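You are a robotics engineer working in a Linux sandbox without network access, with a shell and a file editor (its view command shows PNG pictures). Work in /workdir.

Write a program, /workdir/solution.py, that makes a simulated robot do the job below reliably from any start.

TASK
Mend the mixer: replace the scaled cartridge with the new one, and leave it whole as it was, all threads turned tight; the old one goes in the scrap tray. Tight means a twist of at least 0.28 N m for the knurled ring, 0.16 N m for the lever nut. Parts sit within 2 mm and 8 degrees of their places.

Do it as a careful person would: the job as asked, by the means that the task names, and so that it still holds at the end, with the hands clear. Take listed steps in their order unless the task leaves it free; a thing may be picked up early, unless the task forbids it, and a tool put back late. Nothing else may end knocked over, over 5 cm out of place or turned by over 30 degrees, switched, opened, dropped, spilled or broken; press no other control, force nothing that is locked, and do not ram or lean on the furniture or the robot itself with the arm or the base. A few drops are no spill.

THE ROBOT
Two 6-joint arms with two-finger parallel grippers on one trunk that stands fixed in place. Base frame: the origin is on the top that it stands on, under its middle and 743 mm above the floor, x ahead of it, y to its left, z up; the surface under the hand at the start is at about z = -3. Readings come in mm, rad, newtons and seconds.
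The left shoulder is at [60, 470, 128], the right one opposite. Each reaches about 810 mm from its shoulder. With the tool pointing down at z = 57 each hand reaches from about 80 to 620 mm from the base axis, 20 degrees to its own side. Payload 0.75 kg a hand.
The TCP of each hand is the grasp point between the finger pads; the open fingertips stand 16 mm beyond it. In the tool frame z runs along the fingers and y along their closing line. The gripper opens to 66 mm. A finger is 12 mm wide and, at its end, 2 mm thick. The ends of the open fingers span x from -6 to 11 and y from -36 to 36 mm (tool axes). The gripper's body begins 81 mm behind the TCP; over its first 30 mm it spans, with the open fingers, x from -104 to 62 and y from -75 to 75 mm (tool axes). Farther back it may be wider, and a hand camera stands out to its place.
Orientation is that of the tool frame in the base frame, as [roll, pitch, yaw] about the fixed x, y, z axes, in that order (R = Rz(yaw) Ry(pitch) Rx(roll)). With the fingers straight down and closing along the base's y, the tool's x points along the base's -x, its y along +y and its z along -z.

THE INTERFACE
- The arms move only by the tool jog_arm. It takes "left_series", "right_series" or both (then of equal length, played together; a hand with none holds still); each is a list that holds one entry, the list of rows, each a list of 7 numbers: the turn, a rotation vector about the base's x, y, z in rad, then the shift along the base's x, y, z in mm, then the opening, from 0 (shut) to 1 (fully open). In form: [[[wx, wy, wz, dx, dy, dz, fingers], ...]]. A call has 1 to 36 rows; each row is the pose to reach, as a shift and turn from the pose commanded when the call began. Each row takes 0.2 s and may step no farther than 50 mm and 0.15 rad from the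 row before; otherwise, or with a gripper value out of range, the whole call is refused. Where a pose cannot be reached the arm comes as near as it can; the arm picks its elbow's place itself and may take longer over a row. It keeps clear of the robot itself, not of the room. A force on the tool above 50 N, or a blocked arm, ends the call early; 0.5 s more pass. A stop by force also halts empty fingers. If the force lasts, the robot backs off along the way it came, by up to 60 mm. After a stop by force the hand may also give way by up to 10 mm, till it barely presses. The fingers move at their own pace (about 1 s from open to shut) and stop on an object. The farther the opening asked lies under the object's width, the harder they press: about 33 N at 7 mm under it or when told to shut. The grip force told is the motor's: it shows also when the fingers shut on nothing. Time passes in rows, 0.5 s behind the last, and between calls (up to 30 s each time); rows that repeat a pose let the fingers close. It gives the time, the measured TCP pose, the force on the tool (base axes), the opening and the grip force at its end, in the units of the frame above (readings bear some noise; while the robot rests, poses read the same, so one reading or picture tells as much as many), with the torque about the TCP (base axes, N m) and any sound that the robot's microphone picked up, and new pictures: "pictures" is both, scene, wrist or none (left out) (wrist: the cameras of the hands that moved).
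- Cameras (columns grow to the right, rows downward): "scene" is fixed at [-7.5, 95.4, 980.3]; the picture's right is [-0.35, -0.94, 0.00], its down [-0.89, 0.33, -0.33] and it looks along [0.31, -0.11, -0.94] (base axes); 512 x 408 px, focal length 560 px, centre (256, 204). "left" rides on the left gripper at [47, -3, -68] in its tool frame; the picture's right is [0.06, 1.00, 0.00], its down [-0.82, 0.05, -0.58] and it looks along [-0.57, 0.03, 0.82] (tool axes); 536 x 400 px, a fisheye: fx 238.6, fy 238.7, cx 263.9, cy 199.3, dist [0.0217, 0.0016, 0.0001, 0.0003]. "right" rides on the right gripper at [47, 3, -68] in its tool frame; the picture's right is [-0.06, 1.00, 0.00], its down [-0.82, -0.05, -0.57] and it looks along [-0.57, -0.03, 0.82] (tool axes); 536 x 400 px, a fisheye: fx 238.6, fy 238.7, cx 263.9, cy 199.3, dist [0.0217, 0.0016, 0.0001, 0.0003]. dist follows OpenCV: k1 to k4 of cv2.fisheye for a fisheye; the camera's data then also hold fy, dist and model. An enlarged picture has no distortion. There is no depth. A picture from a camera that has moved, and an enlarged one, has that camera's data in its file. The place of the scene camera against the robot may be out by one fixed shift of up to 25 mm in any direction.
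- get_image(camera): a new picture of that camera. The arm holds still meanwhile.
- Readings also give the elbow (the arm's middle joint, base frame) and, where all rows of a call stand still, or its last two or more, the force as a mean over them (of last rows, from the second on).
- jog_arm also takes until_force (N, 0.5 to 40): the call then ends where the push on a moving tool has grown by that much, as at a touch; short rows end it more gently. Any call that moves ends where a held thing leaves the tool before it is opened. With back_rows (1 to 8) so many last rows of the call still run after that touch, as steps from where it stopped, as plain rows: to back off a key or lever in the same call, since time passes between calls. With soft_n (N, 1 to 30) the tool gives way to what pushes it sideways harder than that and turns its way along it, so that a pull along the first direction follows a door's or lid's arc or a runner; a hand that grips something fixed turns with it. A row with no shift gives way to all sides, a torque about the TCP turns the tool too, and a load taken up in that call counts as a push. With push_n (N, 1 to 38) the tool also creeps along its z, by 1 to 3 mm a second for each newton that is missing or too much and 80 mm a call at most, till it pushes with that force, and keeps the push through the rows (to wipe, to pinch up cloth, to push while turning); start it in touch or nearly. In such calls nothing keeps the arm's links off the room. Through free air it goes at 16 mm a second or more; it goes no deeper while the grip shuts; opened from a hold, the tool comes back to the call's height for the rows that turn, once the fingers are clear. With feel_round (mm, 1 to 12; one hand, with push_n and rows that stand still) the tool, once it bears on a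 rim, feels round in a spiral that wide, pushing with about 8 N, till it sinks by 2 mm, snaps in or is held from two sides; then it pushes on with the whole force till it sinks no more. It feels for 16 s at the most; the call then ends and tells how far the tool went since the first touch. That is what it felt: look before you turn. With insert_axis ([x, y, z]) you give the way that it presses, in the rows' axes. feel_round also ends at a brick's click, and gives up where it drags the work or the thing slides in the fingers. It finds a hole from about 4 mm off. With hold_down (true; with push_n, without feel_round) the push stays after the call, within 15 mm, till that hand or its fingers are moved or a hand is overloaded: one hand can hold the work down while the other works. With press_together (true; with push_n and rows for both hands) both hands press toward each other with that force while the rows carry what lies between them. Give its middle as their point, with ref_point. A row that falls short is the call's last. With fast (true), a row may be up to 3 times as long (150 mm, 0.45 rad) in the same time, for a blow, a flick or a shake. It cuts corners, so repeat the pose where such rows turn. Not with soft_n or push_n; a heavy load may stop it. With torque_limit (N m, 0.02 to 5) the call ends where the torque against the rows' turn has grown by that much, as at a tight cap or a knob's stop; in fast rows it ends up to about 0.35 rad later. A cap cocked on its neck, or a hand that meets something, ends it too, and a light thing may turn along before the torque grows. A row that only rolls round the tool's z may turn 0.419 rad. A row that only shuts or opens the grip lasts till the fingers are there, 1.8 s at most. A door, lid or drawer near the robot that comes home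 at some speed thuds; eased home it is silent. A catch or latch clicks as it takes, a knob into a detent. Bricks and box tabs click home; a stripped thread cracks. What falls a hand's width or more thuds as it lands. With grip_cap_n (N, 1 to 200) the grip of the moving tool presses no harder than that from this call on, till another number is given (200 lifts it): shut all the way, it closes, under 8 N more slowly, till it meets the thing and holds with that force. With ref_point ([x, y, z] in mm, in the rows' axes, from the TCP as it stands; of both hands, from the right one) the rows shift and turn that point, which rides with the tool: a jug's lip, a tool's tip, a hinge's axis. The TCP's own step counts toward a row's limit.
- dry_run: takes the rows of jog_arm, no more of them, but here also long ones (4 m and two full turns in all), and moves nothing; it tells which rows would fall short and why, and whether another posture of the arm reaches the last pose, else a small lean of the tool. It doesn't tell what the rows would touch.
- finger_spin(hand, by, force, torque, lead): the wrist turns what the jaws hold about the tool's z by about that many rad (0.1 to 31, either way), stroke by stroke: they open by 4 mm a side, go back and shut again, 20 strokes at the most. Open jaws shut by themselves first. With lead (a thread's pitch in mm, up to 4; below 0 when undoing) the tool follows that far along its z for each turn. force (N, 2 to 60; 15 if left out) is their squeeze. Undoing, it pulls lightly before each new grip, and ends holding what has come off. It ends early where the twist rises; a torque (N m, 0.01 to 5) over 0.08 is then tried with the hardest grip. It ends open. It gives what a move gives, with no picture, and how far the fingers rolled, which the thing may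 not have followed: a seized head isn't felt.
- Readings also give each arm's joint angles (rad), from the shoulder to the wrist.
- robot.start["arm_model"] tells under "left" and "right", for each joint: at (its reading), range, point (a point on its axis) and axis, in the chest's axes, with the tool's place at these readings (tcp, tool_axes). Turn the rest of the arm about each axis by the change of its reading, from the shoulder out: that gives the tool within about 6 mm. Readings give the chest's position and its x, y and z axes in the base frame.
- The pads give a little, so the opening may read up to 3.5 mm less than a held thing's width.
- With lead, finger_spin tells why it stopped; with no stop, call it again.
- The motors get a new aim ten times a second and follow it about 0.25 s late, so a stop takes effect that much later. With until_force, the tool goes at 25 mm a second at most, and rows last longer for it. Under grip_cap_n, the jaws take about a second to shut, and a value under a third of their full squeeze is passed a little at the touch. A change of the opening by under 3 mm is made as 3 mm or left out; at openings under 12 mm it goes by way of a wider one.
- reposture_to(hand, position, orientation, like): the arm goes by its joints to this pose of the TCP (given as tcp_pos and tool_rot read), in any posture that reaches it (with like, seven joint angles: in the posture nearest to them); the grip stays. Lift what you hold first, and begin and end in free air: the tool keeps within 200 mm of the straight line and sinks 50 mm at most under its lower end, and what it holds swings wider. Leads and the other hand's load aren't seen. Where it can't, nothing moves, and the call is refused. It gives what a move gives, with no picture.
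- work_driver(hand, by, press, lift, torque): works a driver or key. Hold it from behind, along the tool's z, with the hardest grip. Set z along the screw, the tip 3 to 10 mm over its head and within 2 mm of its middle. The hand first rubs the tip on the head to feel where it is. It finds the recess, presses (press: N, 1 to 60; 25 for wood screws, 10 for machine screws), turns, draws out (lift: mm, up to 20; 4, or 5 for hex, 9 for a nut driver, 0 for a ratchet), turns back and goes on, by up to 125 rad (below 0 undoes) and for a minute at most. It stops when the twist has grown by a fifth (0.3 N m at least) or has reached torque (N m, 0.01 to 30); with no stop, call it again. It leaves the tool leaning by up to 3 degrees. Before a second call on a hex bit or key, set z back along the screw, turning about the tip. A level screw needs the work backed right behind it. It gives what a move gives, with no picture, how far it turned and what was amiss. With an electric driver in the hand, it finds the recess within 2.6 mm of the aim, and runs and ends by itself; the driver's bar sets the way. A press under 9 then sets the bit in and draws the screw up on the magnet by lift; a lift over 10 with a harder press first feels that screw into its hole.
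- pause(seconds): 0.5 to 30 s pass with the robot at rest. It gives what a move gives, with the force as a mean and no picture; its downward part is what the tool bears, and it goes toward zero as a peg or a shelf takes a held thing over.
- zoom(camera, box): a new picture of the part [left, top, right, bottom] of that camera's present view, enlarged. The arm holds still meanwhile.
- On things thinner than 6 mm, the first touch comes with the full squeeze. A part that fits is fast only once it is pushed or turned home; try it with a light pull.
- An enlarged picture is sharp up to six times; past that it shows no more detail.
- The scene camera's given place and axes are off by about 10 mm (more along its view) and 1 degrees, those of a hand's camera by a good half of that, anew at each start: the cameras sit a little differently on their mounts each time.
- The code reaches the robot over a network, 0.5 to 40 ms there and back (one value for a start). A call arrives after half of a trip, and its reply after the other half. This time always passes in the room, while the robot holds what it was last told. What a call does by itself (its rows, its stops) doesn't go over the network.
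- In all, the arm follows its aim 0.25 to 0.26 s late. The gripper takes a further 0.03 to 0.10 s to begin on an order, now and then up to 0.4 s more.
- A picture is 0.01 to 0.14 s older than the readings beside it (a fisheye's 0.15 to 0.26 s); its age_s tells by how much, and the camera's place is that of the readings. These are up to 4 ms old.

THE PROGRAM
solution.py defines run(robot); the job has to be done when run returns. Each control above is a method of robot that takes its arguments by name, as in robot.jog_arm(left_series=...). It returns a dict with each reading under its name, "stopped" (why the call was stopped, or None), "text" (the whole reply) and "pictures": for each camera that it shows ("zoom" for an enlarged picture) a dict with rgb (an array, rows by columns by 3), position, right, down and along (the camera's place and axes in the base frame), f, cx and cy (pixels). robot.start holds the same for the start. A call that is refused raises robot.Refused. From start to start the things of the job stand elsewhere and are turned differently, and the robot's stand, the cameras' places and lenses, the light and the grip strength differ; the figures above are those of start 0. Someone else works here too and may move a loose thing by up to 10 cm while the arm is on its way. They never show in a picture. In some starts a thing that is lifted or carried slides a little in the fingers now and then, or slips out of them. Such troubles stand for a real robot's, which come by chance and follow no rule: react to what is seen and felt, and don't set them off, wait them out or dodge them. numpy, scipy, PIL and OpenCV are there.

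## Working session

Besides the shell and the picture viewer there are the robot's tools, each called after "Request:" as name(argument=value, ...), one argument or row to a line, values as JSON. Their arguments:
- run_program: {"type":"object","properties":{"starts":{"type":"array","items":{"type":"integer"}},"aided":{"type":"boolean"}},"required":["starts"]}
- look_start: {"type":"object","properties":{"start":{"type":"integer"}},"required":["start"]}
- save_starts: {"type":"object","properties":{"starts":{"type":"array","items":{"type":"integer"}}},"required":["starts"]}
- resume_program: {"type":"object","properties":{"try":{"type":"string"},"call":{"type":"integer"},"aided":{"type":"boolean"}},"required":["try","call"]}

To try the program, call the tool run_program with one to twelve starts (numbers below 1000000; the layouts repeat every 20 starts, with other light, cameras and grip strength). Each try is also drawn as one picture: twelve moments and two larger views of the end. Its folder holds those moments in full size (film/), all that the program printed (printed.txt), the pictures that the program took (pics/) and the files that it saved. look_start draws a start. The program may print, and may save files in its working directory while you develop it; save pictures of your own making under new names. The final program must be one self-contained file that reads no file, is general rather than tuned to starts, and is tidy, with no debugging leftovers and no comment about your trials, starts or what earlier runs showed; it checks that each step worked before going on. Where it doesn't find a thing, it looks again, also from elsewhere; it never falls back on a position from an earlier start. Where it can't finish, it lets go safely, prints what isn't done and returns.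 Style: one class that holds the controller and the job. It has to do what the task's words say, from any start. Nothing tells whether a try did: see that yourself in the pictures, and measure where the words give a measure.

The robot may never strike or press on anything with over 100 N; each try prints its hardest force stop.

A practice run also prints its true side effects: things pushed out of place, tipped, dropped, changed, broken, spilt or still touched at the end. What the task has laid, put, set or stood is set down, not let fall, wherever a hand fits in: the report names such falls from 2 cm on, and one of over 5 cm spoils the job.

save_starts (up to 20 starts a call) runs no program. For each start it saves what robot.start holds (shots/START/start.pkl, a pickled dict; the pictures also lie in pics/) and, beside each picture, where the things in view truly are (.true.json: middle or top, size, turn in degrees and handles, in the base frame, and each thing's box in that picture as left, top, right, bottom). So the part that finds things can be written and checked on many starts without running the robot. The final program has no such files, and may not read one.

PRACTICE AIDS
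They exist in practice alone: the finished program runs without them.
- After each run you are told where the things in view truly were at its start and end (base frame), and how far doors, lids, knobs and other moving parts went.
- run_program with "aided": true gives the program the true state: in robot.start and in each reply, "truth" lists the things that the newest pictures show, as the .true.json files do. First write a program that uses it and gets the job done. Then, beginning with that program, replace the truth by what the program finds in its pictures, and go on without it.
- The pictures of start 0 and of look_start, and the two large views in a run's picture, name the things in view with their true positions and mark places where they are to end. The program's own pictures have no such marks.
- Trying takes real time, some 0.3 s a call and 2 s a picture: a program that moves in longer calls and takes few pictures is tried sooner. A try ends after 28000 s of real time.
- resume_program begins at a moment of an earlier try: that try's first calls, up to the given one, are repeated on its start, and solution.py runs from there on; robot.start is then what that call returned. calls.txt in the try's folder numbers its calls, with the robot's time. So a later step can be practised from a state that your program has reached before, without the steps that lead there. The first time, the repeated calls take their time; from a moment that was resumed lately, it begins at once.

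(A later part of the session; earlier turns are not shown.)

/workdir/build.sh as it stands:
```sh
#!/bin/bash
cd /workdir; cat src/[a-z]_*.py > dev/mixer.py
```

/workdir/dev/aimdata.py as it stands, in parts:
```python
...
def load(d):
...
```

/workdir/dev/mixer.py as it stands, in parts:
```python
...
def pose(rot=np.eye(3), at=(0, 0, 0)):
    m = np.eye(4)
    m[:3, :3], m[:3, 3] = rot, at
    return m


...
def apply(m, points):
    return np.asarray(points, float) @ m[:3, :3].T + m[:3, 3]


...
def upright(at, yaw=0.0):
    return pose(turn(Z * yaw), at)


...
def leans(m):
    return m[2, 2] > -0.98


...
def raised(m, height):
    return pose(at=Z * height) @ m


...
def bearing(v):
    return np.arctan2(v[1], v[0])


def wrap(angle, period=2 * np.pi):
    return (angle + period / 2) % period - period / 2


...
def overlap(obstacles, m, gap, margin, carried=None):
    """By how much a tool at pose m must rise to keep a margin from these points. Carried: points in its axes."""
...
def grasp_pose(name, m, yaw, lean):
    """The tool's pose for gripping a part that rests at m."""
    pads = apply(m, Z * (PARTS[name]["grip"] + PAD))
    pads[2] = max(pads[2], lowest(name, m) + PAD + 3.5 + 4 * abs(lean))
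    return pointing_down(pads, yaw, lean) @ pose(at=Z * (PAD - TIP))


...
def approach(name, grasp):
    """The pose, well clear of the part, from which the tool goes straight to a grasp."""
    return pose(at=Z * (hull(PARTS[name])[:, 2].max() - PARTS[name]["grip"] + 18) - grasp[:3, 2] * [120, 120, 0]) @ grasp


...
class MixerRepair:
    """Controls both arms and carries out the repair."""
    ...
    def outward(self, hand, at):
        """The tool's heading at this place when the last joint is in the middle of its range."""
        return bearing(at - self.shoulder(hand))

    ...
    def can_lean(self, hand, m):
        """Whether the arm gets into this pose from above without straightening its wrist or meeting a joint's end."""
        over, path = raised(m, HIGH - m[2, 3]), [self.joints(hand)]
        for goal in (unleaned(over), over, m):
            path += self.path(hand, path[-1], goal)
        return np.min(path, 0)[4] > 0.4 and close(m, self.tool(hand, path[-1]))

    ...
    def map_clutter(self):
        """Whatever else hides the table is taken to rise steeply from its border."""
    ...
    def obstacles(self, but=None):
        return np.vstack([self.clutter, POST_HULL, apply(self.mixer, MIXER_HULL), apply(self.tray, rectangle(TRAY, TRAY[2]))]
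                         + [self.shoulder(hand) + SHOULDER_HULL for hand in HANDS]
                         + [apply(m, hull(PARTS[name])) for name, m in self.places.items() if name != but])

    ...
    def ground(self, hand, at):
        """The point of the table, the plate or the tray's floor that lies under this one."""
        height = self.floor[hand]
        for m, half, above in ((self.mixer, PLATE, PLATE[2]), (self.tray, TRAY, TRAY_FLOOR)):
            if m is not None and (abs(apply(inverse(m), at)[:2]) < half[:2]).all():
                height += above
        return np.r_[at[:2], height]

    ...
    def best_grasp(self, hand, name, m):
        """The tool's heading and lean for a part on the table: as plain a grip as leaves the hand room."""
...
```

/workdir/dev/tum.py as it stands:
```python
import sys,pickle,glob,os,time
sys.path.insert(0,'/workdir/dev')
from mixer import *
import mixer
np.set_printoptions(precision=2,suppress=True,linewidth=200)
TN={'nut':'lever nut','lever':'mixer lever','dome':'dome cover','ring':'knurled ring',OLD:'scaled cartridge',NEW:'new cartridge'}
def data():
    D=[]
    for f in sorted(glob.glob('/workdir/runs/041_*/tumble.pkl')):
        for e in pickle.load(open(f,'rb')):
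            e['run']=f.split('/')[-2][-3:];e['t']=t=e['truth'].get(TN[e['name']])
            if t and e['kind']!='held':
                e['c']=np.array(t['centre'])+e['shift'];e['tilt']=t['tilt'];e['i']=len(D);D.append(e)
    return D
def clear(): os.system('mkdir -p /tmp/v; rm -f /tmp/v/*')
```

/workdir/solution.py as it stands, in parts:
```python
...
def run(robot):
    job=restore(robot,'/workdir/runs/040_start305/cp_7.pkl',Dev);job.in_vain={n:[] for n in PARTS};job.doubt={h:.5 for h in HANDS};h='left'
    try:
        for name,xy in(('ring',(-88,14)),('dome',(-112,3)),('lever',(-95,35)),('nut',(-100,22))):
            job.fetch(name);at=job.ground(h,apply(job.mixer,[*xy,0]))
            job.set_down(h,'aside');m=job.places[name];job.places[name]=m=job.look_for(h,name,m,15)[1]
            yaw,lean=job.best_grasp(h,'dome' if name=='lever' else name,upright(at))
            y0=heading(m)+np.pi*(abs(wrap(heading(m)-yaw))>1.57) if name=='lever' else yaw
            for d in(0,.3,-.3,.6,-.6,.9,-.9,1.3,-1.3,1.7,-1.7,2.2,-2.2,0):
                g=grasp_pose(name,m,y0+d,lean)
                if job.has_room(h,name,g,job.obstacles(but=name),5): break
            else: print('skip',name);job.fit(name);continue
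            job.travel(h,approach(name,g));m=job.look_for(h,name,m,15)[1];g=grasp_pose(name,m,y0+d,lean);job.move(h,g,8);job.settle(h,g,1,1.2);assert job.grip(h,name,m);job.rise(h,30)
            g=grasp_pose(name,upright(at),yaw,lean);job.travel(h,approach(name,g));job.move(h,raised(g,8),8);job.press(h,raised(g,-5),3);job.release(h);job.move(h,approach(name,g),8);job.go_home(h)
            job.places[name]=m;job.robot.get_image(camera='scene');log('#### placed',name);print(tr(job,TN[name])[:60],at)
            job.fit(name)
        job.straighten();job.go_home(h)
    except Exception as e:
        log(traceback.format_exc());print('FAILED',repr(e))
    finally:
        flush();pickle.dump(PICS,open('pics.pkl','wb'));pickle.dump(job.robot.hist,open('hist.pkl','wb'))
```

View /workdir/runs/048_start305/film.png

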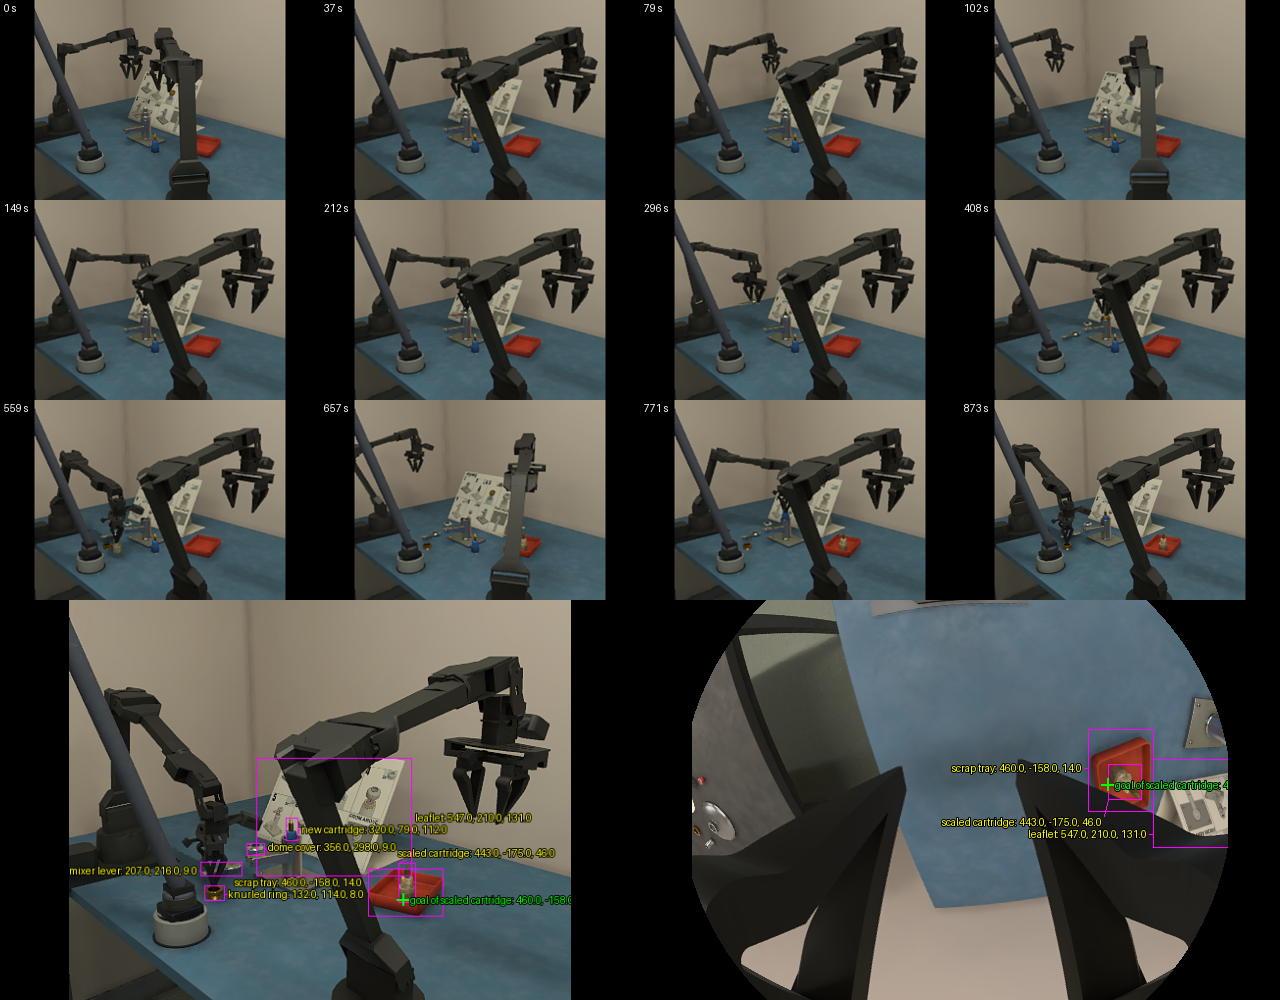

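```bash
cd /workdir && cat dev/t_room.py; cat dev/harness.py; grep -n "TRUTH\|FAILED\|Unfinished" -r runs/039_start305/printed.txt | head; cat runs/039_start305/printed.txt | head
```

```text
from tum import *
from multiprocessing import Pool
name=sys.argv[2];k={'ring':7,'dome':8,'lever':9,'nut':10,NEW:6}[name]
n,st,now=pickle.load(open(f'/workdir/runs/040_start{sys.argv[1]}/cp_{k}.pkl','rb'))
job=MixerRepair.__new__(MixerRepair);job.__dict__.update(st);job.now=now
ob=job.obstacles(but=name);low=ob[(ob[:,2]<job.floor['left']+(45 if name!=NEW else 95))]
def one(xy):
    at=job.ground('left',apply(job.mixer,[*xy,0]));m=upright(at,xy[0]*7+xy[1]*3)
    if abs(xy[0])<55 and abs(xy[1])<80 or level_distance(low,at).min()<PARTS[name]['solids'][0][0]+3: return ' '
    if name=='lever' and level_distance(low[:,None],apply(m,hull(PARTS[name]))).min()<5: return ' '
    try: yaw,lean=job.best_grasp('left' if job.reach('left',at)<FAR+10 else 'right',name,m)
    except Unfinished: return 'X'
    return {0:'.',.4:'+',-.3:'3',-.55:'5',-.75:'7'}[lean]
if __name__=='__main__':
    P=Pool(2);print(job.mixer[:3,3],{k:apply(inverse(job.mixer),v[:3,3])[:2].round() for k,v in job.places.items()})
    for x in range(120,-200,-15): print(f'{x:4}',''.join(P.map(one,[(x,y) for y in range(200,-141,-10)])))
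"""Development wrapper: logs calls, keeps checkpoints and pictures."""
import sys,pickle,time,traceback,copy,os
import mixer
from mixer import *
np.set_printoptions(precision=2,suppress=True,linewidth=220)
LOG=open('log.txt','w')
def log(*a): print(*a,file=LOG,flush=True)
class Spy:
    def __init__(s,robot,n=0): s._r=robot;s.start=robot.start;s.Refused=robot.Refused;s.n=n;s.truth={};s.hist=[];s._t(robot.start)
    def _t(s,r):
        for t in r.get('truth') or []:
            if 'centre' in t: s.truth[t['name']]=t
    def __getattr__(s,name):
        f=getattr(s._r,name)
        def g(**k):
            s.n+=1
            r=f(**k);s._t(r)
            s.hist.append((s.n,name,k,{a:b for a,b in r.items() if a!='pictures'}))
            if name not in('jog_arm','zoom','pause','get_image') or r.get('stopped') or 'heard' in r['text'] or 'short' in r['text'] or any(o in k for o in('push_n','until_force','torque_limit','soft_n')):
                extra=[l for l in r['text'].split('\n') if not l.startswith(('left_','right_','chest','time_s','left joints','right joints','truth'))]
                log(f'  [{s.n}]',name,{a:b for a,b in k.items() if 'series' not in a},'stopped:',r.get('stopped'),'|',' / '.join(extra)[:400])
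            return r
        return g
def state(job): return {k:copy.deepcopy(v) for k,v in job.__dict__.items() if k not in('robot','now') and not callable(v)}
def checkpoint(job,name):
    pickle.dump((job.robot.n,state(job),{a:b for a,b in job.now.items() if a!='pictures'}),open(f'cp_{name}.pkl','wb'));log('== checkpoint',name,'call',job.robot.n,'t',job.now['time_s'])
def restore(robot,path,cls=None):
    n,st,now=pickle.load(open(path,'rb'));cls=cls or MixerRepair
    job=cls.__new__(cls);job.__dict__.update(st);job.robot=Spy(robot,n);job.now=robot.start if 'left_tcp_pos' in robot.start else now
    return job
def rel(job,h='left'):
    m=inverse(job.mixer)@job.tool(h);w=rotvec(m[:3,:3]@(turn(Z*heading(m))@DOWN).T)
    return f"tip {apply(m,Z*TIP).round(1)} tilt {np.degrees(w[:2]).round(1)} yaw {np.degrees(heading(m)):.1f} gap {job.gap(h)} grip {job.now[h+'_grip_force']} F {job.now[h+'_ft_force']} Tz {job.now[h+'_torque'][2]}"
SHOTS=[]
def keep(pic,tag,**k):
    SHOTS.append(dict(tag=tag,pic=pic,**k));pickle.dump(SHOTS,open('shots.pkl','wb'))
    cv2.imwrite(f's{len(SHOTS):02d}_{tag}.png',pic['rgb'][...,::-1])
def scene_zoom(job,P,tag,margin=4):
    sc=job.__dict__.get('scene') or job.robot.start['pictures']['scene']
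    uv=project(sc,apply(inverse(given_pose(sc)),P));lo=uv.min(0)-margin;hi=uv.max(0)+margin
    keep(job.robot.zoom(camera='scene',box=[int(v) for v in(*np.maximum(lo,0),*np.minimum(hi,[512,408]))])['pictures']['zoom'],tag)
def tr(job,name):
    t=job.robot.truth.get(name)
    if not t: return f'{name}: -'
    c=apply(inverse(job.robot.W),t['centre']) if isinstance(job.robot.__dict__.get('W'),np.ndarray) else np.array(t['centre'])
    return f"{name}: {c.round(0)} yaw {t['yaw']} tilt {t['tilt']} z {t['foot_top_z']} size {t['size']}"
class Lab:
    """Helpers for hand experiments in the mixer's frame."""
    def __init__(s,job,start,h='left'):
        s.job=job;s.h=h;job.scene=pickle.load(open(f'/workdir/shots/{start}/start.pkl','rb'))['pictures']['scene']
    def at(s,x,y,z,yaw=0): return s.job.mixer@pointing_down([x,y,z+TIP],yaw)
    def box(s,x,y,z0,z1,r=35): return apply(s.job.mixer,[[x+a,y+b,z] for a in(-r,r) for b in(-r,r) for z in(z0,z1)])
    def look(s,tag,x=0,y=0,z0=90,z1=200,r=35,scene=True):
        job,h=s.job,s.h;job.rest()
        keep(job.close_up(h,apply(job.tool(h),[[x,y,z] for x in(-30,30) for y in(-35,35) for z in(0,50)])),tag,tool=job.tool(h),mixer=job.mixer,gap=job.gap(h),truth=copy.deepcopy(job.robot.truth))
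        if scene: scene_zoom(job,s.box(x,y,z0,z1,r),tag+'S')
    def down(s,x,y,z,yaw=0):
        job,h=s.job,s.h
        job.move(h,s.at(x,y,z+15,yaw));job.settle(h,s.at(x,y,z+8,yaw),1.5,2)
        job.move(h,s.at(x,y,z-1,yaw),speed=4);log('down',rel(job))

def truth_mixer(job):
    t=job.robot.truth['dome cover'];return upright([t['centre'][0],t['centre'][1],t['foot_top_z'][0]-108],np.radians(t['yaw']+90))
def tipz(job,h='left'): return apply(inverse(job.mixer)@job.tool(h),Z*TIP)[2]
def unscrew(L,z,width,pitch,name):
    job,h,at=L.job,L.h,L.at
    job.move(h,at(0,0,z+25));job.roll(h,-3.5);job.fingers(h,width+14);job.settle(h,at(0,0,z+25,-3.5),1,3);job.move(h,at(0,0,z,-3.5),speed=8)
    for i in range(8):
        n=job.robot.n;ok=job.settle(h,at(0,0,z,-3.5),0.8,1.3);n=job.robot.n-n
        job.fingers(h,0,grip_cap_n=200);z0=tipz(job);log('grip',ok,n,rel(job),job.now['time_s'])
        job.move(h,pose(at=Z*1.5)@job.tool(h),load=0)
        a=job.roll(h,4.9,pitch*4.9/6.28);z1=tipz(job);log('turned',round(a,2),rel(job))
        job.move(h,pose(at=Z*6)@job.tool(h),load=0);log('pull',round(tipz(job)-z1,1),round(tipz(job)-z0,1),rel(job))
        if tipz(job)-z0>4.5: return True
        job.move(h,job.tool(h),load=0);job.fingers(h,width+12);job.roll(h,-a);z+=pitch*4.9/6.28
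def fetch(L,x,y,z,g=66):
    job,h,at=L.job,L.h,L.at
    job.move(h,at(0,0,200));job.move(h,at(x,y,200));job.fingers(h,g);job.move(h,at(x,y,z+25));job.settle(h,at(x,y,z+25),1,3);job.move(h,at(x,y,z),speed=8);job.settle(h,at(x,y,z));job.fingers(h,0,grip_cap_n=200);log('grip',rel(job))
    job.move(h,at(x,y,200));job.move(h,at(0,0,200))
def lower(L,x,y,zend,yaw=0,top=6,step=3):
    job,h,at=L.job,L.h,L.at;load=0;stuck=0
    for i in range(30):
        z=tipz(job);job.move(h,at(x,y,z-step,yaw),load=load);p=z-tipz(job);log('   dn',round(load),rel(job))
        stuck=stuck+1 if load>=top and p<.4 else 0;load=np.clip(load+1.0*(step-p),0,top)
        if tipz(job)<zend or stuck>1: break
Stopped: there is no room to grip the ring. Not done: fit the ring; fit the dome; fit the lever; fit the nut; leave the lever in line with the spout.
```

```bash
cd /workdir/dev && time python3 t_room.py 305 ring
```

```text
[320.21  71.41   2.25] {'nut': array([ 14., 143.]), 'lever': array([-69., 148.]), 'dome': array([ 55., 214.]), 'ring': array([-185.,   49.]), 'old cartridge': array([ 106., -259.]), 'new cartridge': array([0., 0.])}
 120 .................3.................
 105 ...................................
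  90   ...............333...............
  75    ........                   .....
  60     ......                     ....
  45         ..                     ....
  30          .                     ....
  15   .                            ....
   0 ...      .                     ....
 -15 ....    ..                     ....
 -30 ...     ..                     ....
 -45 ..                             ....
 -60 .                              ....
 -75 .         .                   .....
 -90 .         .....33357X77+3+++.......
-105 ...      ......33577X77++33........
-120 ...       .....33577775+33.........
-135 ...       ......335577533..........
-150 ...       .......3335+33...........
-165 ....      .........333.............
-180 .....  ............................
-195 ...................................
real	0m7.793s
user	0m14.067s
sys	0m0.080s
```

```bash
cd /workdir && python3 - <<'E'
s=open('solution.py').read()
s=s.replace("""            yaw,lean=job.best_grasp(h,'dome' if name=='lever' else name,upright(at))
""","""            for k in range(20):
                try: at=job.ground(h,apply(job.mixer,[xy[0]-2*k,xy[1]+1.5*k,0]));yaw,lean=job.best_grasp(h,'dome' if name=='lever' else name,upright(at));break
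                except Unfinished: pass
            at=job.ground(h,apply(job.mixer,[xy[0]-2*k-2,xy[1]+1.5*k+2,0]));yaw,lean=job.best_grasp(h,'dome' if name=='lever' else name,upright(at))
""")
open('solution.py','w').write(s)
E
cp solution.py dev/sol_spout.py
```

```text
(no output)
```

Request:
resume_program(
  try="040_start305",
  call=570,
  aided=true,
)

```text
start 305: the program ran to its end; ended at 1773 s after 649 calls; force stops 0; side effects: none; picture: runs/049_start305/film.png
truly, at the start (base frame, mm): new cartridge middle [273.0, -53.0, 42.0], turned -56.0 degrees; mixer lever middle [288.0, 76.0, 139.0], turned -85.0 degrees; dome cover middle [321.0, 79.0, 117.0], turned -85.0 degrees; lever nut middle [321.0, 79.0, 153.0], turned 29.0 degrees; scrap tray top [459.0, -159.0, 3.0], turned -158.0 degrees; leaflet middle [547.0, 210.0, 131.0], turned -84.0 degrees; scrap tray middle [459.0, -159.0, 14.0], turned -158.0 degrees
truly, at the end (base frame, mm): new cartridge middle [320.0, 79.0, 112.0], turned -86.0 degrees; mixer lever middle [134.0, 58.0, 9.0], turned -65.0 degrees; knurled ring middle [321.0, 79.0, 108.0], turned -170.0 degrees; dome cover middle [321.0, 79.0, 117.0], turned 147.0 degrees; lever nut middle [322.0, 224.0, 6.0], turned -82.0 degrees; scaled cartridge middle [443.0, -175.0, 46.0], turned -105.0 degrees; scrap tray top [460.0, -158.0, 3.0], turned -158.0 degrees; leaflet middle [547.0, 210.0, 131.0], turned -84.0 degrees; scrap tray middle [460.0, -158.0, 14.0], turned -158.0 degrees
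knurled ring: [229.  89.   8.] yaw 25.0 tilt 0 z [-1.0, 17.0 [227.21  82.42   1.09]
dome cover: [204.  78.   9.] yaw 155.0 tilt 0 z [-1.0, 20.0] [206.14  68.41   0.98]
mixer lever: [134.  58.   9.] yaw -65.0 tilt 0 z [-1.0, 20.0 [220.85 101.52   0.95]
FAILED Unfinished('there is no room to grip the lever')
```

```bash
cd /workdir && grep -v "rolls\|settle took" runs/049_start305/log.txt | cut -c1-200 | sed -n 14,200p
```

```text
 [608] look_for left ring [132.2 107.7   1. ]@43/0 15 -> (0.92, [131.8 108.3   1.1]@-0/0) 
[608] set_down left aside -> aside 
[610] look_for left ring [132.2 107.7   1. ]@43/0 15 -> (0.92, [131.8 108.3   1.1]@-0/0) 
[610] best_grasp left ring [229.3  80.6   1.1]@-0/0 -> (-1.66, -0.75) 
[610] best_grasp left ring [227.2  82.4   1.1]@-0/0 -> (-1.66, -0.55) 
[616] look_for left ring [131.8 108.3   1.1]@-0/0 15 -> (0.95, [131.1 108.1   1.1]@0/0) 
[619] grip left ring [131.1 108.1   1.1]@0/0 -> True tip [-186.6   47.3    9.8] tilt [-28.7  13.8] yaw -116.3 gap 39.9 grip 33.2 F [1.9, -2.4, -0.3] Tz -0.12 held [ 7.9  0.  24. ] pitch -30.3
[632] press left [227.8  88.7  21.1]@-95/148 3 -> 4.32 tip [-91.8  13.6   9.6] tilt [-31.6   4.8] yaw -99.0 gap 39.9 grip 33.0 F [2.7, -5.0, 9.7] Tz -0.07
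[634] release left -> None tip [-92.5  13.8   9.4] tilt [-31.6   5.1] yaw -99.2 gap 54.9 grip 0.0 F [-0.5, 0.9, -1.4] Tz 0.05
#### placed ring
> pick left ring
 [639] best_grasp left ring [131.1 108.1   1.1]@0/0 -> (-1.13, 0) 
 [643] look_for left ring [131.1 108.1   1.1]@0/0 15 -> (0, None) 
 > search left ring
  [650] look_for left ring [228.3  83.    1.1]@-0/0 30 -> (0.95, [228.1  83.5   1.1]@-0/0) 
  [652] look_for left ring [-0.4 -2.   1.1]@-0/0 30 -> (0.48, [-18.1   8.9  16.3]@-91/65) 
  [654] look_for left ring [282.8 133.3  21.4]@105/90 30 -> (0.57, [277.  131.4  29.8]@94/92) 
  [656] look_for left ring [224.6  38.    1.1]@-0/0 30 -> (0.37, [223.5  72.1  15.9]@-78/68) 
  [658] look_for left ring [292.1  11.7  19.1]@-0/180 30 -> (0.51, [302.8  19.3  24.7]@-91/62) 
  [660] look_for left ring [334.6 180.6  21.4]@-90/90 30 -> (0.53, [331.7 136.1  21.1]@97/91) 
  [663] look_for left ring [228.1  83.5   1.1]@-0/0 15 -> (0.95, [228.5  83.3   1.1]@0/0) 
  [665] look_for left ring [277.  131.4  29.8]@94/92 15 -> (0.45, [276.2 134.4  30.2]@93/94) 
 [665] search left ring -> None 
[665] pick left ring -> False 
> pick left ring
 [665] best_grasp left ring [228.5  83.3   1.1]@0/0 -> (-1.66, -0.55) 
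 [671] look_for left ring [228.5  83.3   1.1]@0/0 15 -> (0.95, [227.8  80.4   1.1]@0/0) 
 [676] look_for left ring [227.8  80.4   1.1]@0/0 15 -> (0.94, [227.6  79.9   1.1]@0/0) 
 [679] grip left ring [227.6  79.9   1.1]@0/0 -> True tip [-92.8  12.4  10.6] tilt [-31.4   5.1] yaw -99.5 gap 39.9 grip 33.1 F [0.4, -1.4, 0.0] Tz -0.02 held [ 8.5  0.  24.6] pitch -30.2
 > set_down left aside
  [682] plan_spot left (aside) -> (aside, [132.   84.    1.1], -0.89) 
  [689] spot_is_as_known left aside [132.   84.    1.1] -> True 
    seen [ 7.9  0.  24.7] pitch -30.0 dyaw -0.0 score 0.96
  [692] look_at_held left -> False  held [ 8.5  0.  24.6] pitch -30.2
  [699] press left [128.4  88.4  14.5]@-51/148 -> 12.12 tip [-186.2   21.9   10.8] tilt [-26.5 -18.1] yaw -55.7 gap 39.9 grip 33.1 F [0.4, -0.2, 9.2] Tz -0.02
  [701] release left -> None tip [-186.6   21.5   10.8] tilt [-26.5 -18.1] yaw -55.5 gap 54.9 grip 0.0 F [-0.1, -2.0, -1.1] Tz 0.04
 [702] set_down left aside -> aside 
[702] pick left ring -> False 
> pick left ring
 [702] best_grasp left ring [131.4  81.5   1.1]@44/0 -> (-0.64, 0) 
 [709] look_for left ring [131.4  81.5   1.1]@44/0 15 -> (0.95, [131.1  82.2   1.1]@-0/0) 
 [712] look_for left ring [131.1  82.2   1.1]@-0/0 15 -> (0.93, [131.2  82.1   1.1]@0/0) 
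 [715] grip left ring [131.2  82.1   1.1]@0/0 -> True tip [-187.9   24.8    9.2] tilt [-0.1 -0. ] yaw -39.9 gap 39.5 grip 33.1 F [0.3, 1.9, -0.3] Tz 0.01 held [-0.6  0.  26.4] pitch -0.1
[717] pick left ring -> True 
> lower_onto ring
   seen [ 0.6  0.1 26.3] pitch -0.3 dyaw 0.0 score 0.87
 [721] look_at_held left -> True  held [-0.6  0.  26.4] pitch -0.1
 [740] press left [320.1  70.7 123.2]@84/180 6 -> 9.57 tip [  0.1  -0.3 114.5] tilt [ 0.  -0.1] yaw 79.5 gap 39.5 grip 32.2 F [0.7, -1.4, 16.9] Tz 0.04
[740] lower_onto ring -> 104.17 
> screw_on ring 104.17
 [756] release left -> None tip [ -0.4  -0.7 113.2] tilt [-0.6  0.3] yaw 158.6 gap 55.6 grip 0.1 F [0.2, -0.1, -0.9] Tz -0.01
 [763] grip left ring [320.2  71.4 105.7]@4/0 -> True tip [  0.4   1.  114. ] tilt [ 0.  -0.3] yaw 79.6 gap 39.9 grip 32.7 F [1.8, -1.9, 0.6] Tz 0.01 held [ 1.1  0.  26.6] pitch -0.1
 [779] release left -> None tip [ -2.1   0.5 112.8] tilt [0.3 0.7] yaw 158.7 gap 54.9 grip 0.0 F [-3.4, 2.8, -2.0] Tz -0.03
 [783] grip left ring [320.2  71.4 104.5]@4/0 -> True tip [  0.2   0.3 112.7] tilt [ 0.2 -0.1] yaw 79.5 gap 39.5 grip 33.2 F [0.1, -0.4, 0.3] Tz -0.03 held [ 0.4  0.  26.4] pitch -0.2
 [799] release left -> None tip [ -0.9  -0.6 111.3] tilt [-0.7  0.2] yaw 159.2 gap 54.6 grip 0.1 F [3.6, -5.7, 1.9] Tz -0.02
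 [803] grip left ring [320.2  71.4 103.9]@4/0 -> True tip [  0.2   0.4 112.4] tilt [-0.2 -0.4] yaw 79.5 gap 39.9 grip 32.4 F [-0.2, 1.3, -1.9] Tz 0.0 held [ 0.4  0.  26.8] pitch 0.1
 [842] tighten 0.51 -> 0.53 tip [  0.1  -0.8 111.1] tilt [-0.1  0.5] yaw -166.8 gap 39.5 grip 31.6 F [-1.8, 0.9, 3.4] Tz 0.53
 [844] release left -> None tip [  0.1  -0.8 111. ] tilt [-0.1  0.5] yaw -166.8 gap 54.6 grip 0.1 F [3.8, -5.7, 1.6] Tz -0.01
[844] screw_on ring 104.17 -> True 
 [854] press left [320.2  71.4 128.9]@4/180 3 -> 7.15 tip [  0.2   0.5 117.7] tilt [-0.1 -0.1] yaw 0.1 gap 30.8 grip 1.6 F [-3.9, 5.8, 7.0] Tz -0.01
[856] feel_foot ring 3 -> 99.75 
> pick left dome
 [856] best_grasp left dome [360.1 288.4   1.1]@-89/0 -> (-0.79, 0) 
 [862] look_for left dome [360.1 288.4   1.1]@-89/0 15 -> (0.94, [360.2 288.5   1.1]@-0/0) 
 [865] look_for left dome [360.2 288.5   1.1]@-0/0 15 -> (0.94, [360.3 288.2   1.1]@-0/0) 
 [869] grip left dome [360.3 288.2   1.1]@-0/0 -> True tip [ 55.2 214.    2.5] tilt [-0.2  0.4] yaw -49.5 gap 46.9 grip 32.6 F [-2.6, 2.6, -0.9] Tz -0.05 held [-0.4  0.  19.7] pitch 0.1
[871] pick left dome -> True 
> set_down left aside
 [871] plan_spot left (aside) -> (aside, [360.  288.    1.1], -1.55) 
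 [875] spot_is_as_known left aside [360.  288.    1.1] -> True 
   seen [ 0.2  0.2 19.7] pitch 0.2 dyaw -0.0 score 0.84
 [878] look_at_held left -> True  held [-0.4  0.  19.7] pitch 0.1
 [886] press left [360.  288.4   8.8]@-89/180 -> 11.79 tip [ 55.6 213.6   2.3] tilt [-0.1 -0.1] yaw -92.6 gap 46.9 grip 33.2 F [-2.2, 1.4, 14.3] Tz 0.05
 [888] release left -> None tip [ 55.4 213.5   2.2] tilt [-0.1 -0.1] yaw -92.7 gap 61.9 grip 0.1 F [-1.8, 0.8, -1.1] Tz -0.02
 [891] look_for left dome [360.7 287.9   0.8]@-43/0 15 -> (0.93, [360.3 288.4   1. ]@0/0) 
[891] set_down left aside -> aside 
[893] look_for left dome [360.7 287.9   0.8]@-43/0 15 -> (0.93, [360.3 288.4   1. ]@0/0) 
[893] best_grasp left dome [208.3  66.6   1. ]@-0/0 -> (-0.47, -0.75) 
[893] best_grasp left dome [206.1  68.4   1. ]@-0/0 -> (-0.72, -0.75) 
[899] look_for left dome [360.3 288.4   1. ]@0/0 15 -> (0.74, [361.9 286.4   1. ]@0/0) 
[903] grip left dome [361.9 286.4   1. ]@0/0 -> True tip [ 58.5 209.2   7.7] tilt [-38.3 -19.7] yaw -62.6 gap 46.5 grip 32.4 F [2.1, 0.3, -0.3] Tz -0.09 held [ 8.3  0.  20.5] pitch -39.1
[916] press left [200.   73.8  15.3]@-41/137 3 -> 6.33 tip [-112.7    2.4    7.6] tilt [-30.9 -30. ] yaw -45.6 gap 46.5 grip 32.7 F [-0.1, 2.1, 9.0] Tz 0.15
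[918] release left -> None tip [-114.2    3.1    6.9] tilt [-30.7 -29.6] yaw -45.7 gap 61.6 grip 0.0 F [0.5, -1.5, -2.2] Tz -0.03
#### placed dome
> pick left dome
 [923] best_grasp left dome [361.9 286.4   1. ]@0/0 -> (-0.80, 0) 
 [927] look_for left dome [361.9 286.4   1. ]@0/0 15 -> (0, None) 
 > search left dome
  [934] look_for left dome [530.1 343.6  22. ]@-0/180 30 -> (0, None) 
  [936] look_for left dome [361.3 136.1  22. ]@-0/180 30 -> (0.29, [346.6 145.6  32.1]@-46/167) 
  [938] look_for left dome [241.3 226.1   1. ]@-0/0 30 -> (0.70, [241.7 217.1   1. ]@-0/0) 
  [940] look_for left dome [282.6 138.6   1. ]@-0/0 30 -> (0.29, [289.9 141.3  35.1]@-136/165) 
  [942] look_for left dome [306.3 136.1  22. ]@-0/180 30 -> (0.27, [299.2 143.5  35.6]@-135/160) 
  [944] look_for left dome [345.1 109.9   1. ]@-0/0 30 -> (0.36, [322.6  89.6  35.3]@-45/165) 
  [950] look_for left dome [374.8 -17.7  22. ]@-0/180 30 -> (0, None) 
  [952] look_for left dome [378.6  68.6  22. ]@-0/180 30 -> (0.50, [376.9  66.1  31.1]@91/164) 
  [954] look_for left dome [203.6  73.6  22. ]@-0/180 30 -> (0.46, [203.   73.3   1. ]@0/0) 
  [956] look_for left dome [277.3 129.8  22. ]@-0/180 30 -> (0.28, [275.3 101.6  37.1]@134/162) 
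  [958] look_for left dome [349.8 141.1   1. ]@-0/0 30 -> (0.22, [345.7 143.7   9.4]@0/0) 
  [960] look_for left dome [ 376.1 -127.7   22. ]@-0/180 30 -> (0.31, [ 384.8 -144.1   31.1]@91/163) 
  [965] look_for left dome [578.8 203.7   1. ]@-0/0 30 -> (0.35, [566.4 201.9   6.8]@3/19) 
  [967] look_for left dome [282.5  78.7   1. ]@-0/0 30 -> (0.34, [284.4  81.    9.4]@0/0) 
  [969] look_for left dome [352.5 104.9  22. ]@-0/180 30 -> (0.28, [349.  111.8   9.4]@0/0) 
  [971] look_for left dome [473.8 166.2  22. ]@-0/180 30 -> (0.10, [490.6 137.9   6.2]@0/12) 
  [973] look_for left dome [230.   99.9   1. ]@-0/0 30 -> (0.82, [215.   80.2  27. ]@179/158) 
  [975] look_for left dome [280.  131.2   1. ]@-0/0 30 -> (0.27, [302.6 137.3  37.3]@178/160) 
  [978] look_for left dome [215.   80.2  27. ]@179/158 15 -> (0, None) 
  [983] look_for left dome [620.4 579.8  22. ]@-0/180 30 -> (0, None) 
  [985] look_for left dome [599.1 313.6   1. ]@-0/0 30 -> (0.31, [609.2 319.9  27. ]@-134/161) 
  [987] look_for left dome [650.4 598.6  22. ]@-0/180 30 -> (0, None) 
  [989] look_for left dome [511.6 361.1   1. ]@-0/0 30 -> (0, None) 
  [991] look_for left dome [675.4 301.1  22. ]@-0/180 30 -> (0.11, [668.3 301.3  24.3]@-45/164) 
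  [996] look_for left dome [94.6 90.1 22. ]@-0/180 30 -> (0, None) 
  [998] look_for left dome [353.3 242.6  22. ]@-0/180 30 -> (0.43, [332.9 213.   18.3]@-0/175) 
  [1000] look_for left dome [273.3 133.9  22. ]@-0/180 30 -> (0.26, [272.6 142.5  35.3]@-90/172) 
  [1002] look_for left dome [203.3  90.1  22. ]@-0/180 30 -> (0.88, [204.6  73.5   1. ]@-0/0) 
  [1005] look_for left dome [204.6  73.5   1. ]@-0/0 15 -> (0.89, [204.5  74.1   1. ]@0/0) 
 [1005] search left dome -> None 
[1005] pick left dome -> False 
> pick left dome
 [1005] best_grasp left dome [204.5  74.1   1. ]@0/0 -> (-0.72, -0.75) 
 [1011] look_for left dome [204.5  74.1   1. ]@0/0 15 -> (0.70, [208.1  65.6   1. ]@-0/0) 
 [1018] look_for left dome [208.1  65.6   1. ]@-0/0 15 -> (0.51, [209.1  65.7   1. ]@-0/0) 
 [1021] grip left dome [208.1  65.6   1. ]@-0/0 -> True tip [-109.5    0.4    7.2] tilt [-30.6 -30.8] yaw -44.9 gap 46.5 grip 32.8 F [-0.3, -0.6, 0.2] Tz -0.04 held [ 8.1  0.  20. ] pitch -39.4
 > set_down left aside
  [1024] plan_spot left (aside) -> (aside, [120.  84.   1.], -0.92) 
  [1031] spot_is_as_known left aside [120.  84.   1.] -> True 
    seen [11.8  0.2 14.6] pitch -39.8 dyaw -0.0 score 0.80
  [1034] look_at_held left -> False  held [11.8  0.2 14.6] pitch -39.8
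  [1041] press left [118.8  85.3   7.7]@-53/136 -> 13.34 tip [-194.3   16.8    7.4] tilt [-37.2 -24.3] yaw -56.6 gap 46.5 grip 32.5 F [-1.6, 0.6, 9.7] Tz 0.12
  [1043] release left -> None tip [-194.1   17.9    6.8] tilt [-37.  -24.4] yaw -56.5 gap 61.6 grip 0.1 F [0.5, -0.3, -0.9] Tz -0.01
 [1044] set_down left aside -> aside 
[1044] pick left dome -> False 
> pick left dome
 [1044] best_grasp left dome [119.5  82.2   1. ]@-12/0 -> (-1.42, 0) 
 [1051] look_for left dome [119.5  82.2   1. ]@-12/0 15 -> (0.90, [119.4  83.3   1. ]@0/0) 
 [1055] look_for left dome [119.4  83.3   1. ]@0/0 15 -> (0.96, [119.5  82.9   1. ]@-0/0) 
 [1062] grip left dome [119.5  82.9   1. ]@-0/0 -> True tip [-199.8   25.2    2.4] tilt [-0.6  0. ] yaw -85.5 gap 46.9 grip 32.3 F [0.0, 0.5, 1.7] Tz 0.02 held [ 0.3  0.  19.6] pitch -0.6
[1064] pick left dome -> True 
> lower_onto dome
   seen [ 0.9  0.1 18.8] pitch -0.5 dyaw -0.0 score 0.85
 [1068] look_at_held left -> True  held [ 0.3  0.  19.6] pitch -0.6
 [1088] press left [320.2  71.3 124.3]@-78/179 6 -> 5.27 tip [  0.3  -1.6 111.3] tilt [-1.1 -0.3] yaw -81.6 gap 46.9 grip 33.4 F [1.4, -1.4, 11.3] Tz 0.0
[1088] lower_onto dome -> 107.67 
[1090] release left -> None tip [  0.3  -1.7 111.3] tilt [-1.  -0.3] yaw -81.6 gap 61.9 grip 0.1 F [1.9, -3.4, 0.8] Tz 0.02
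  [1103] jog_arm {} stopped: None | heard: snap
 [1106] press left [320.2  71.4 139.3]@4/180 30 -> 7.05 tip [ -0.6   0.3 128.1] tilt [-0.1 -0.1] yaw -0.1 gap 24.8 grip 0.1 F [-1.3, 2.3, 39.4] Tz 0.06
[1108] feel_foot dome 30 -> 107.45 
> pick left lever
 [1108] best_grasp left lever [240.8 214.5   1. ]@11/0 -> (-2.95, 0) 
 [1115] look_for left lever [240.8 214.5   1. ]@11/0 15 -> (0.85, [240.7 215.    1. ]@12/0) 
 [1121] look_for left lever [240.7 215.    1. ]@12/0 15 -> (0.88, [240.8 214.3   1. ]@11/0) 
 [1126] grip left lever [240.8 214.3   1. ]@11/0 -> True tip [-69.  148.9   3.7] tilt [-0.1  0.3] yaw -173.2 gap 47.2 grip 33.3 F [-2.1, -0.2, 0.0] Tz -0.01 held [-0.3  0.  21. ] pitch -0.3
[1128] pick left lever -> True 
> set_down left aside
 [1128] plan_spot left (aside) -> (aside, [240. 216.   1.], -2.95) 
 [1131] spot_is_as_known left aside [240. 216.   1.] -> True 
   seen [-0.   0.2 21.5] pitch -1.3 dyaw -0.1 score 0.90
 [1134] look_at_held left -> True  held [-0.3  0.  21. ] pitch -0.3
 [1142] press left [240.4 216.1   9.9]@-169/180 -> 11.95 tip [-68.1 148.7   3.6] tilt [-0.5  0. ] yaw -173.2 gap 47.2 grip 33.3 F [0.5, 1.2, 12.4] Tz -0.04
 [1144] release left -> None tip [-68.4 148.6   3.7] tilt [-0.5  0.1] yaw -173.2 gap 62.3 grip 0.0 F [0.1, -0.5, -1.0] Tz 0.0
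 [1147] look_for left lever [241.5 214.9   0.8]@11/0 15 -> (0.85, [241.4 215.5   1. ]@12/0) 
[1147] set_down left aside -> aside 
[1149] look_for left lever [241.5 214.9   0.8]@11/0 15 -> (0.84, [241.4 215.5   1. ]@12/0) 
[1149] best_grasp left dome [223.   99.7   1. ]@-0/0 -> (-1.41, -0.30) 
[1149] best_grasp left dome [220.9 101.5   1. ]@-0/0 -> (-1.41, -0.30) 
[1155] look_for left lever [241.4 215.5   1. ]@12/0 15 -> (0.89, [241.4 215.9   1. ]@12/0) 
[1158] grip left lever [241.4 215.9   1. ]@12/0 -> True tip [-69.5 149.5   4. ] tilt [-2.4 16.9] yaw -171.8 gap 47.2 grip 33.5 F [1.9, -1.6, 0.1] Tz 0.04 held [ 2.5  0.  20.8] pitch -16.8
[1168] press left [220.3 105.   16.1]@-81/163 3 -> 20.35 tip [-95.6  34.4  19. ] tilt [-17.5  -1.8] yaw -84.6 gap 47.2 grip 33.5 F [0.9, -1.0, 11.5] Tz 0.06
[1170] release left -> None tip [-96.5  35.1  18.2] tilt [-17.3  -1.6] yaw -84.6 gap 62.3 grip 0.1 F [0.2, -0.8, -0.9] Tz 0.01
#### placed lever
> pick left lever
 [1175] best_grasp left lever [241.4 215.9   1. ]@12/0 -> (-2.94, 0) 
 [1180] look_for left lever [241.4 215.9   1. ]@12/0 15 -> (0, None) 
 > search left lever
  [1187] look_for left lever [164.4  67.8   1. ]@-0/0 30 -> (0.94, [163.8  67.5   1. ]@25/0) 
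  [1189] look_for left lever [276.9 135.3  18. ]@-0/180 30 -> (0.45, [273.3 139.    9.4]@-171/0) 
  [1191] look_for left lever [238.2  55.3  18. ]@-0/180 30 -> (0.21, [242.7  57.4  22.6]@69/171) 
  [1193] look_for left lever [289.4  80.3  18. ]@-0/180 30 -> (0.36, [317.1  77.6  28.5]@-163/176) 
  [1195] look_for left lever [306.9 132.8  18. ]@-0/180 30 -> (0.32, [282.9 133.8  27.1]@12/166) 
  [1197] look_for left lever [283.2  55.3  18. ]@-0/180 30 -> (0.33, [316.6  79.8  27.1]@-60/167) 
  [1200] look_for left lever [163.8  67.5   1. ]@25/0 15 -> (0.75, [168.5  73.   22.4]@-153/169) 
  [1206] look_for left lever [162.4  67.5   1. ]@-0/0 30 -> (0.95, [163.1  68.2   1. ]@24/0) 
  [1208] look_for left lever [236.2 100.   18. ]@-0/180 30 -> (0.30, [235.7  99.   26.3]@-7/173) 
  [1210] look_for left lever [289.9  20.   18. ]@-0/180 30 -> (0.25, [288.   24.3  25.6]@163/172) 
  [1212] look_for left lever [283.7 122.5  18. ]@-0/180 30 -> (0.34, [276.2 102.6  28.6]@3/172) 
  [1214] look_for left lever [349.9 142.5   1. ]@-0/0 30 -> (0.37, [346.  141.8   9.4]@4/0) 
```

View /workdir/runs/049_start305/film.png

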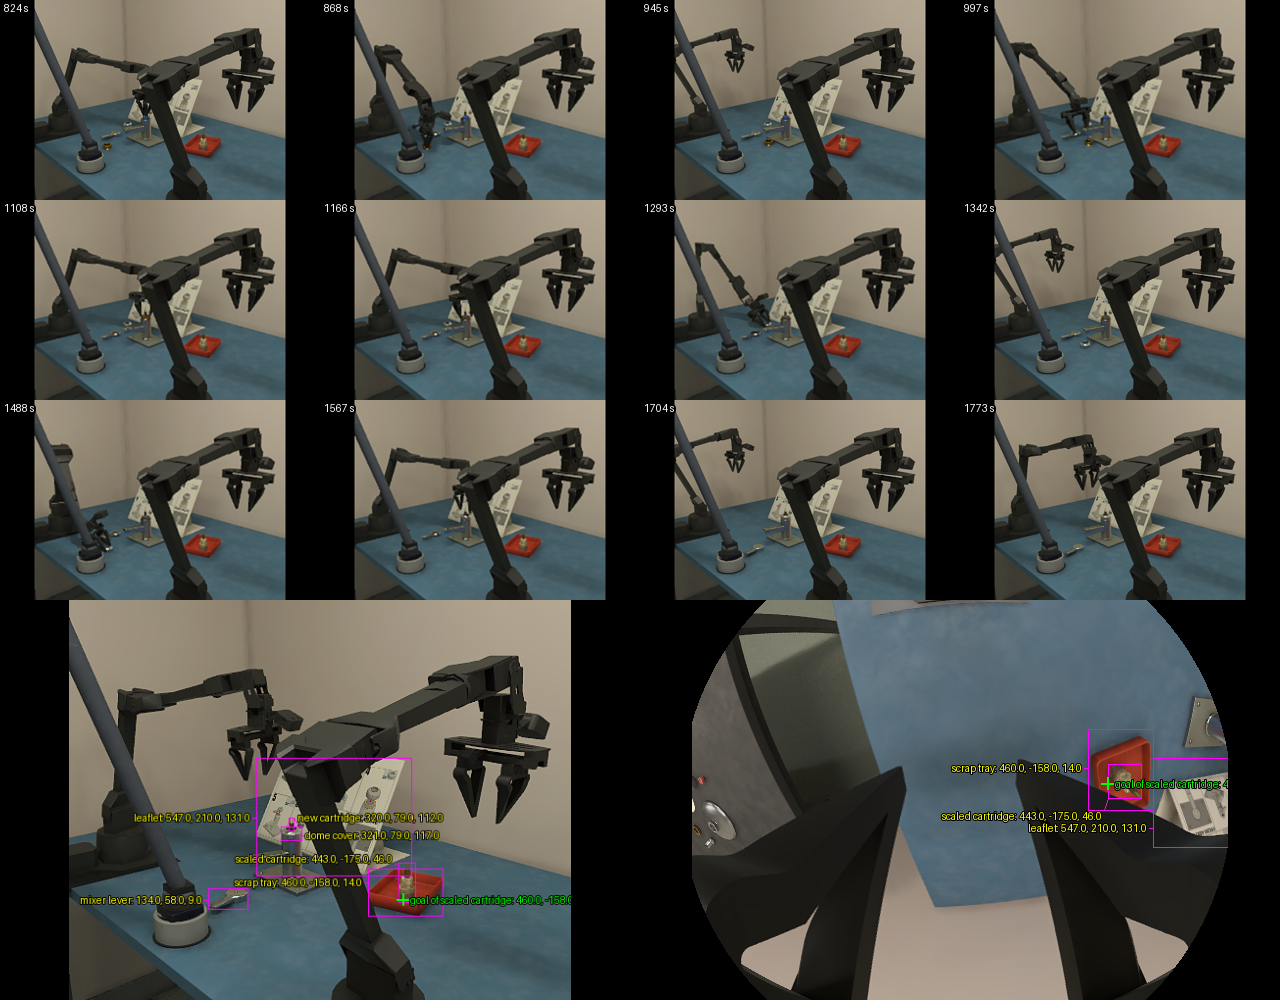

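```bash
cd /workdir && tail -28 runs/049_start305/log.txt | cut -c1-200; cd dev; cat > t_one.py <<'E'
from tum import *
n,st,now=pickle.load(open(f'/workdir/runs/040_start305/cp_9.pkl','rb'))
job=MixerRepair.__new__(MixerRepair);job.__dict__.update(st);job.now=now
name='lever';m=upright([163.1,68.2,1],np.radians(24));job.places[name]=m;job.map_clutter()
ob=job.obstacles(but=name);mid=job.outward('left',m[:3,3])
for t in(0,np.pi):
  for skew in(.62,0,-.62):
    tt=wrap(bearing(m[:3,0])+np.pi-t+skew-mid)
    for lean in(.4,0,-.3,-.55,-.75):
        g=grasp_pose(name,m,mid+tt,lean);back=approach(name,g)
        way=[pose(g[:3,:3],at) for at in np.linspace(g[:3,3],back[:3,3],4)]+[raised(back,50)] if leans(g) else [g]
        print(round(t,1),skew,round(tt,2),lean,[round(overlap(ob,w,62.4,0)) for w in way],leans(g) and job.can_lean('left',g))
E
python3 t_one.py; python3 t_room.py 305 lever
```

```text
[1219] pick left lever -> False 
> pick left lever
Traceback (most recent call last):
  File "solution.py", line 21, in run
    job.fit(name)
    ~~~~~~~^^^^^^
  File "/workdir/dev/mixer.py", line 1647, in fit
    self.fetch(name)
    ~~~~~~~~~~^^^^^^
  File "/workdir/dev/mixer.py", line 1420, in fetch
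    if self.pick("left", name):
       ~~~~~~~~~^^^^^^^^^^^^^^
  File "/workdir/dev/drive.py", line 18, in g
    try: r=f(self,*a,**k)
           ~^^^^^^^^^^^^^
  File "/workdir/dev/mixer.py", line 1299, in pick
    if not self.grasp(hand, name):
           ~~~~~~~~~~^^^^^^^^^^^^
  File "/workdir/dev/mixer.py", line 1273, in grasp
    yaw, lean = self.best_grasp(hand, name, m)
                ~~~~~~~~~~~~~~~^^^^^^^^^^^^^^^
  File "/workdir/dev/drive.py", line 18, in g
    try: r=f(self,*a,**k)
           ~^^^^^^^^^^^^^
  File "/workdir/dev/mixer.py", line 1249, in best_grasp
    raise Unfinished(f"there is no room to grip the {name}")
mixer.Unfinished: there is no room to grip the lever

0 0.62 -0.78 0.4 [4, -54, -1000, -22, -133] True
0 0.62 -0.78 0 [80] False
0 0.62 -0.78 -0.3 [89, 71, 45, 20, -6] True
0 0.62 -0.78 -0.55 [67, 32, -1, -41, -50] True
0 0.62 -0.78 -0.75 [45, 4, -34, -90, -77] True
0 0 -1.4 0.4 [482, 470, 455, 425, 390] True
0 0 -1.4 0 [32] False
0 0 -1.4 -0.3 [91, 78, 65, 54, 1] True
0 0 -1.4 -0.55 [102, 95, 97, 87, 9] True
0 0 -1.4 -0.75 [155, 152, 130, 103, 44] True
0 -0.62 -2.02 0.4 [379, 362, 299, 282, 282] True
0 -0.62 -2.02 0 [15] False
0 -0.62 -2.02 -0.3 [90, 77, 66, 54, 0] True
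0 -0.62 -2.02 -0.55 [111, 100, 112, 119, 11] True
0 -0.62 -2.02 -0.75 [206, 190, 155, 125, 94] True
3.1 0.62 2.36 0.4 [88, 58, 30, -3, -22] True
3.1 0.62 2.36 0 [76] False
3.1 0.62 2.36 -0.3 [28, -12, -47, -61, -89] True
3.1 0.62 2.36 -0.55 [-30, 16, 0, -12, -135] True
3.1 0.62 2.36 -0.75 [54, 40, 21, 5, -60] True
3.1 0 1.74 0.4 [91, 79, 67, 52, -1] True
3.1 0 1.74 0 [35] False
3.1 0 1.74 -0.3 [455, 455, 443, 430, 378] True
3.1 0 1.74 -0.55 [400, 370, 349, 328, 285] True
3.1 0 1.74 -0.75 [333, 306, 242, 215, 215] True
3.1 -0.62 1.12 0.4 [106, 89, 72, 56, 9] True
3.1 -0.62 1.12 0 [31] False
3.1 -0.62 1.12 -0.3 [379, 365, 350, 335, 288] True
3.1 -0.62 1.12 -0.55 [241, 220, 157, 136, 136] True
3.1 -0.62 1.12 -0.75 [157, 130, 103, 40, 40] True
[320.21  71.41   2.25] {'nut': array([ 14., 143.]), 'lever': array([-69., 148.]), 'old cartridge': array([ 106., -259.]), 'new cartridge': array([0., 0.]), 'ring': array([0., 0.]), 'dome': array([0., 0.])}
 120    3.  3.3  .   3 .      . .   .  .
 105   ..  ... ..   . . . 7    . .  .   
  90 ...  3 . ... .      3 +  .   . ..  
  75 .. .3 3.. .                    . ..
  60 . ..  .  .                      . .
  45 .. .     .                     . . 
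  30 .                               . .
  15  .                             ..  
   0 ..                             3 ..
 -15 ...      .                      ...
 -30 .....   .                      3.. 
 -45  ...  ...                      .  .
 -60 ........ .                      ...
 -75 ......  ..                     .3..
 -90 ..... .3.. .+3  3XX XX7  +5+ ..3. .
-105 ........3.... +++  XX7 5+++ .......
-120 ....... .3.. .+3  7X7 7X3 +53. ....
-135 ............... 35X5 755 .5.+......
-150 ..............33333X55+3+3+........
-165 ................3.33++.+.+.........
-180 ...................+...............
-195 ...................................
```

```bash
cd /workdir && ./build.sh && cp dev/driver.py solution.py && cat solution.py
```

```text
import sys; sys.path.insert(0,'/workdir/dev')
from drive import *
def run(robot): drive(robot)
```

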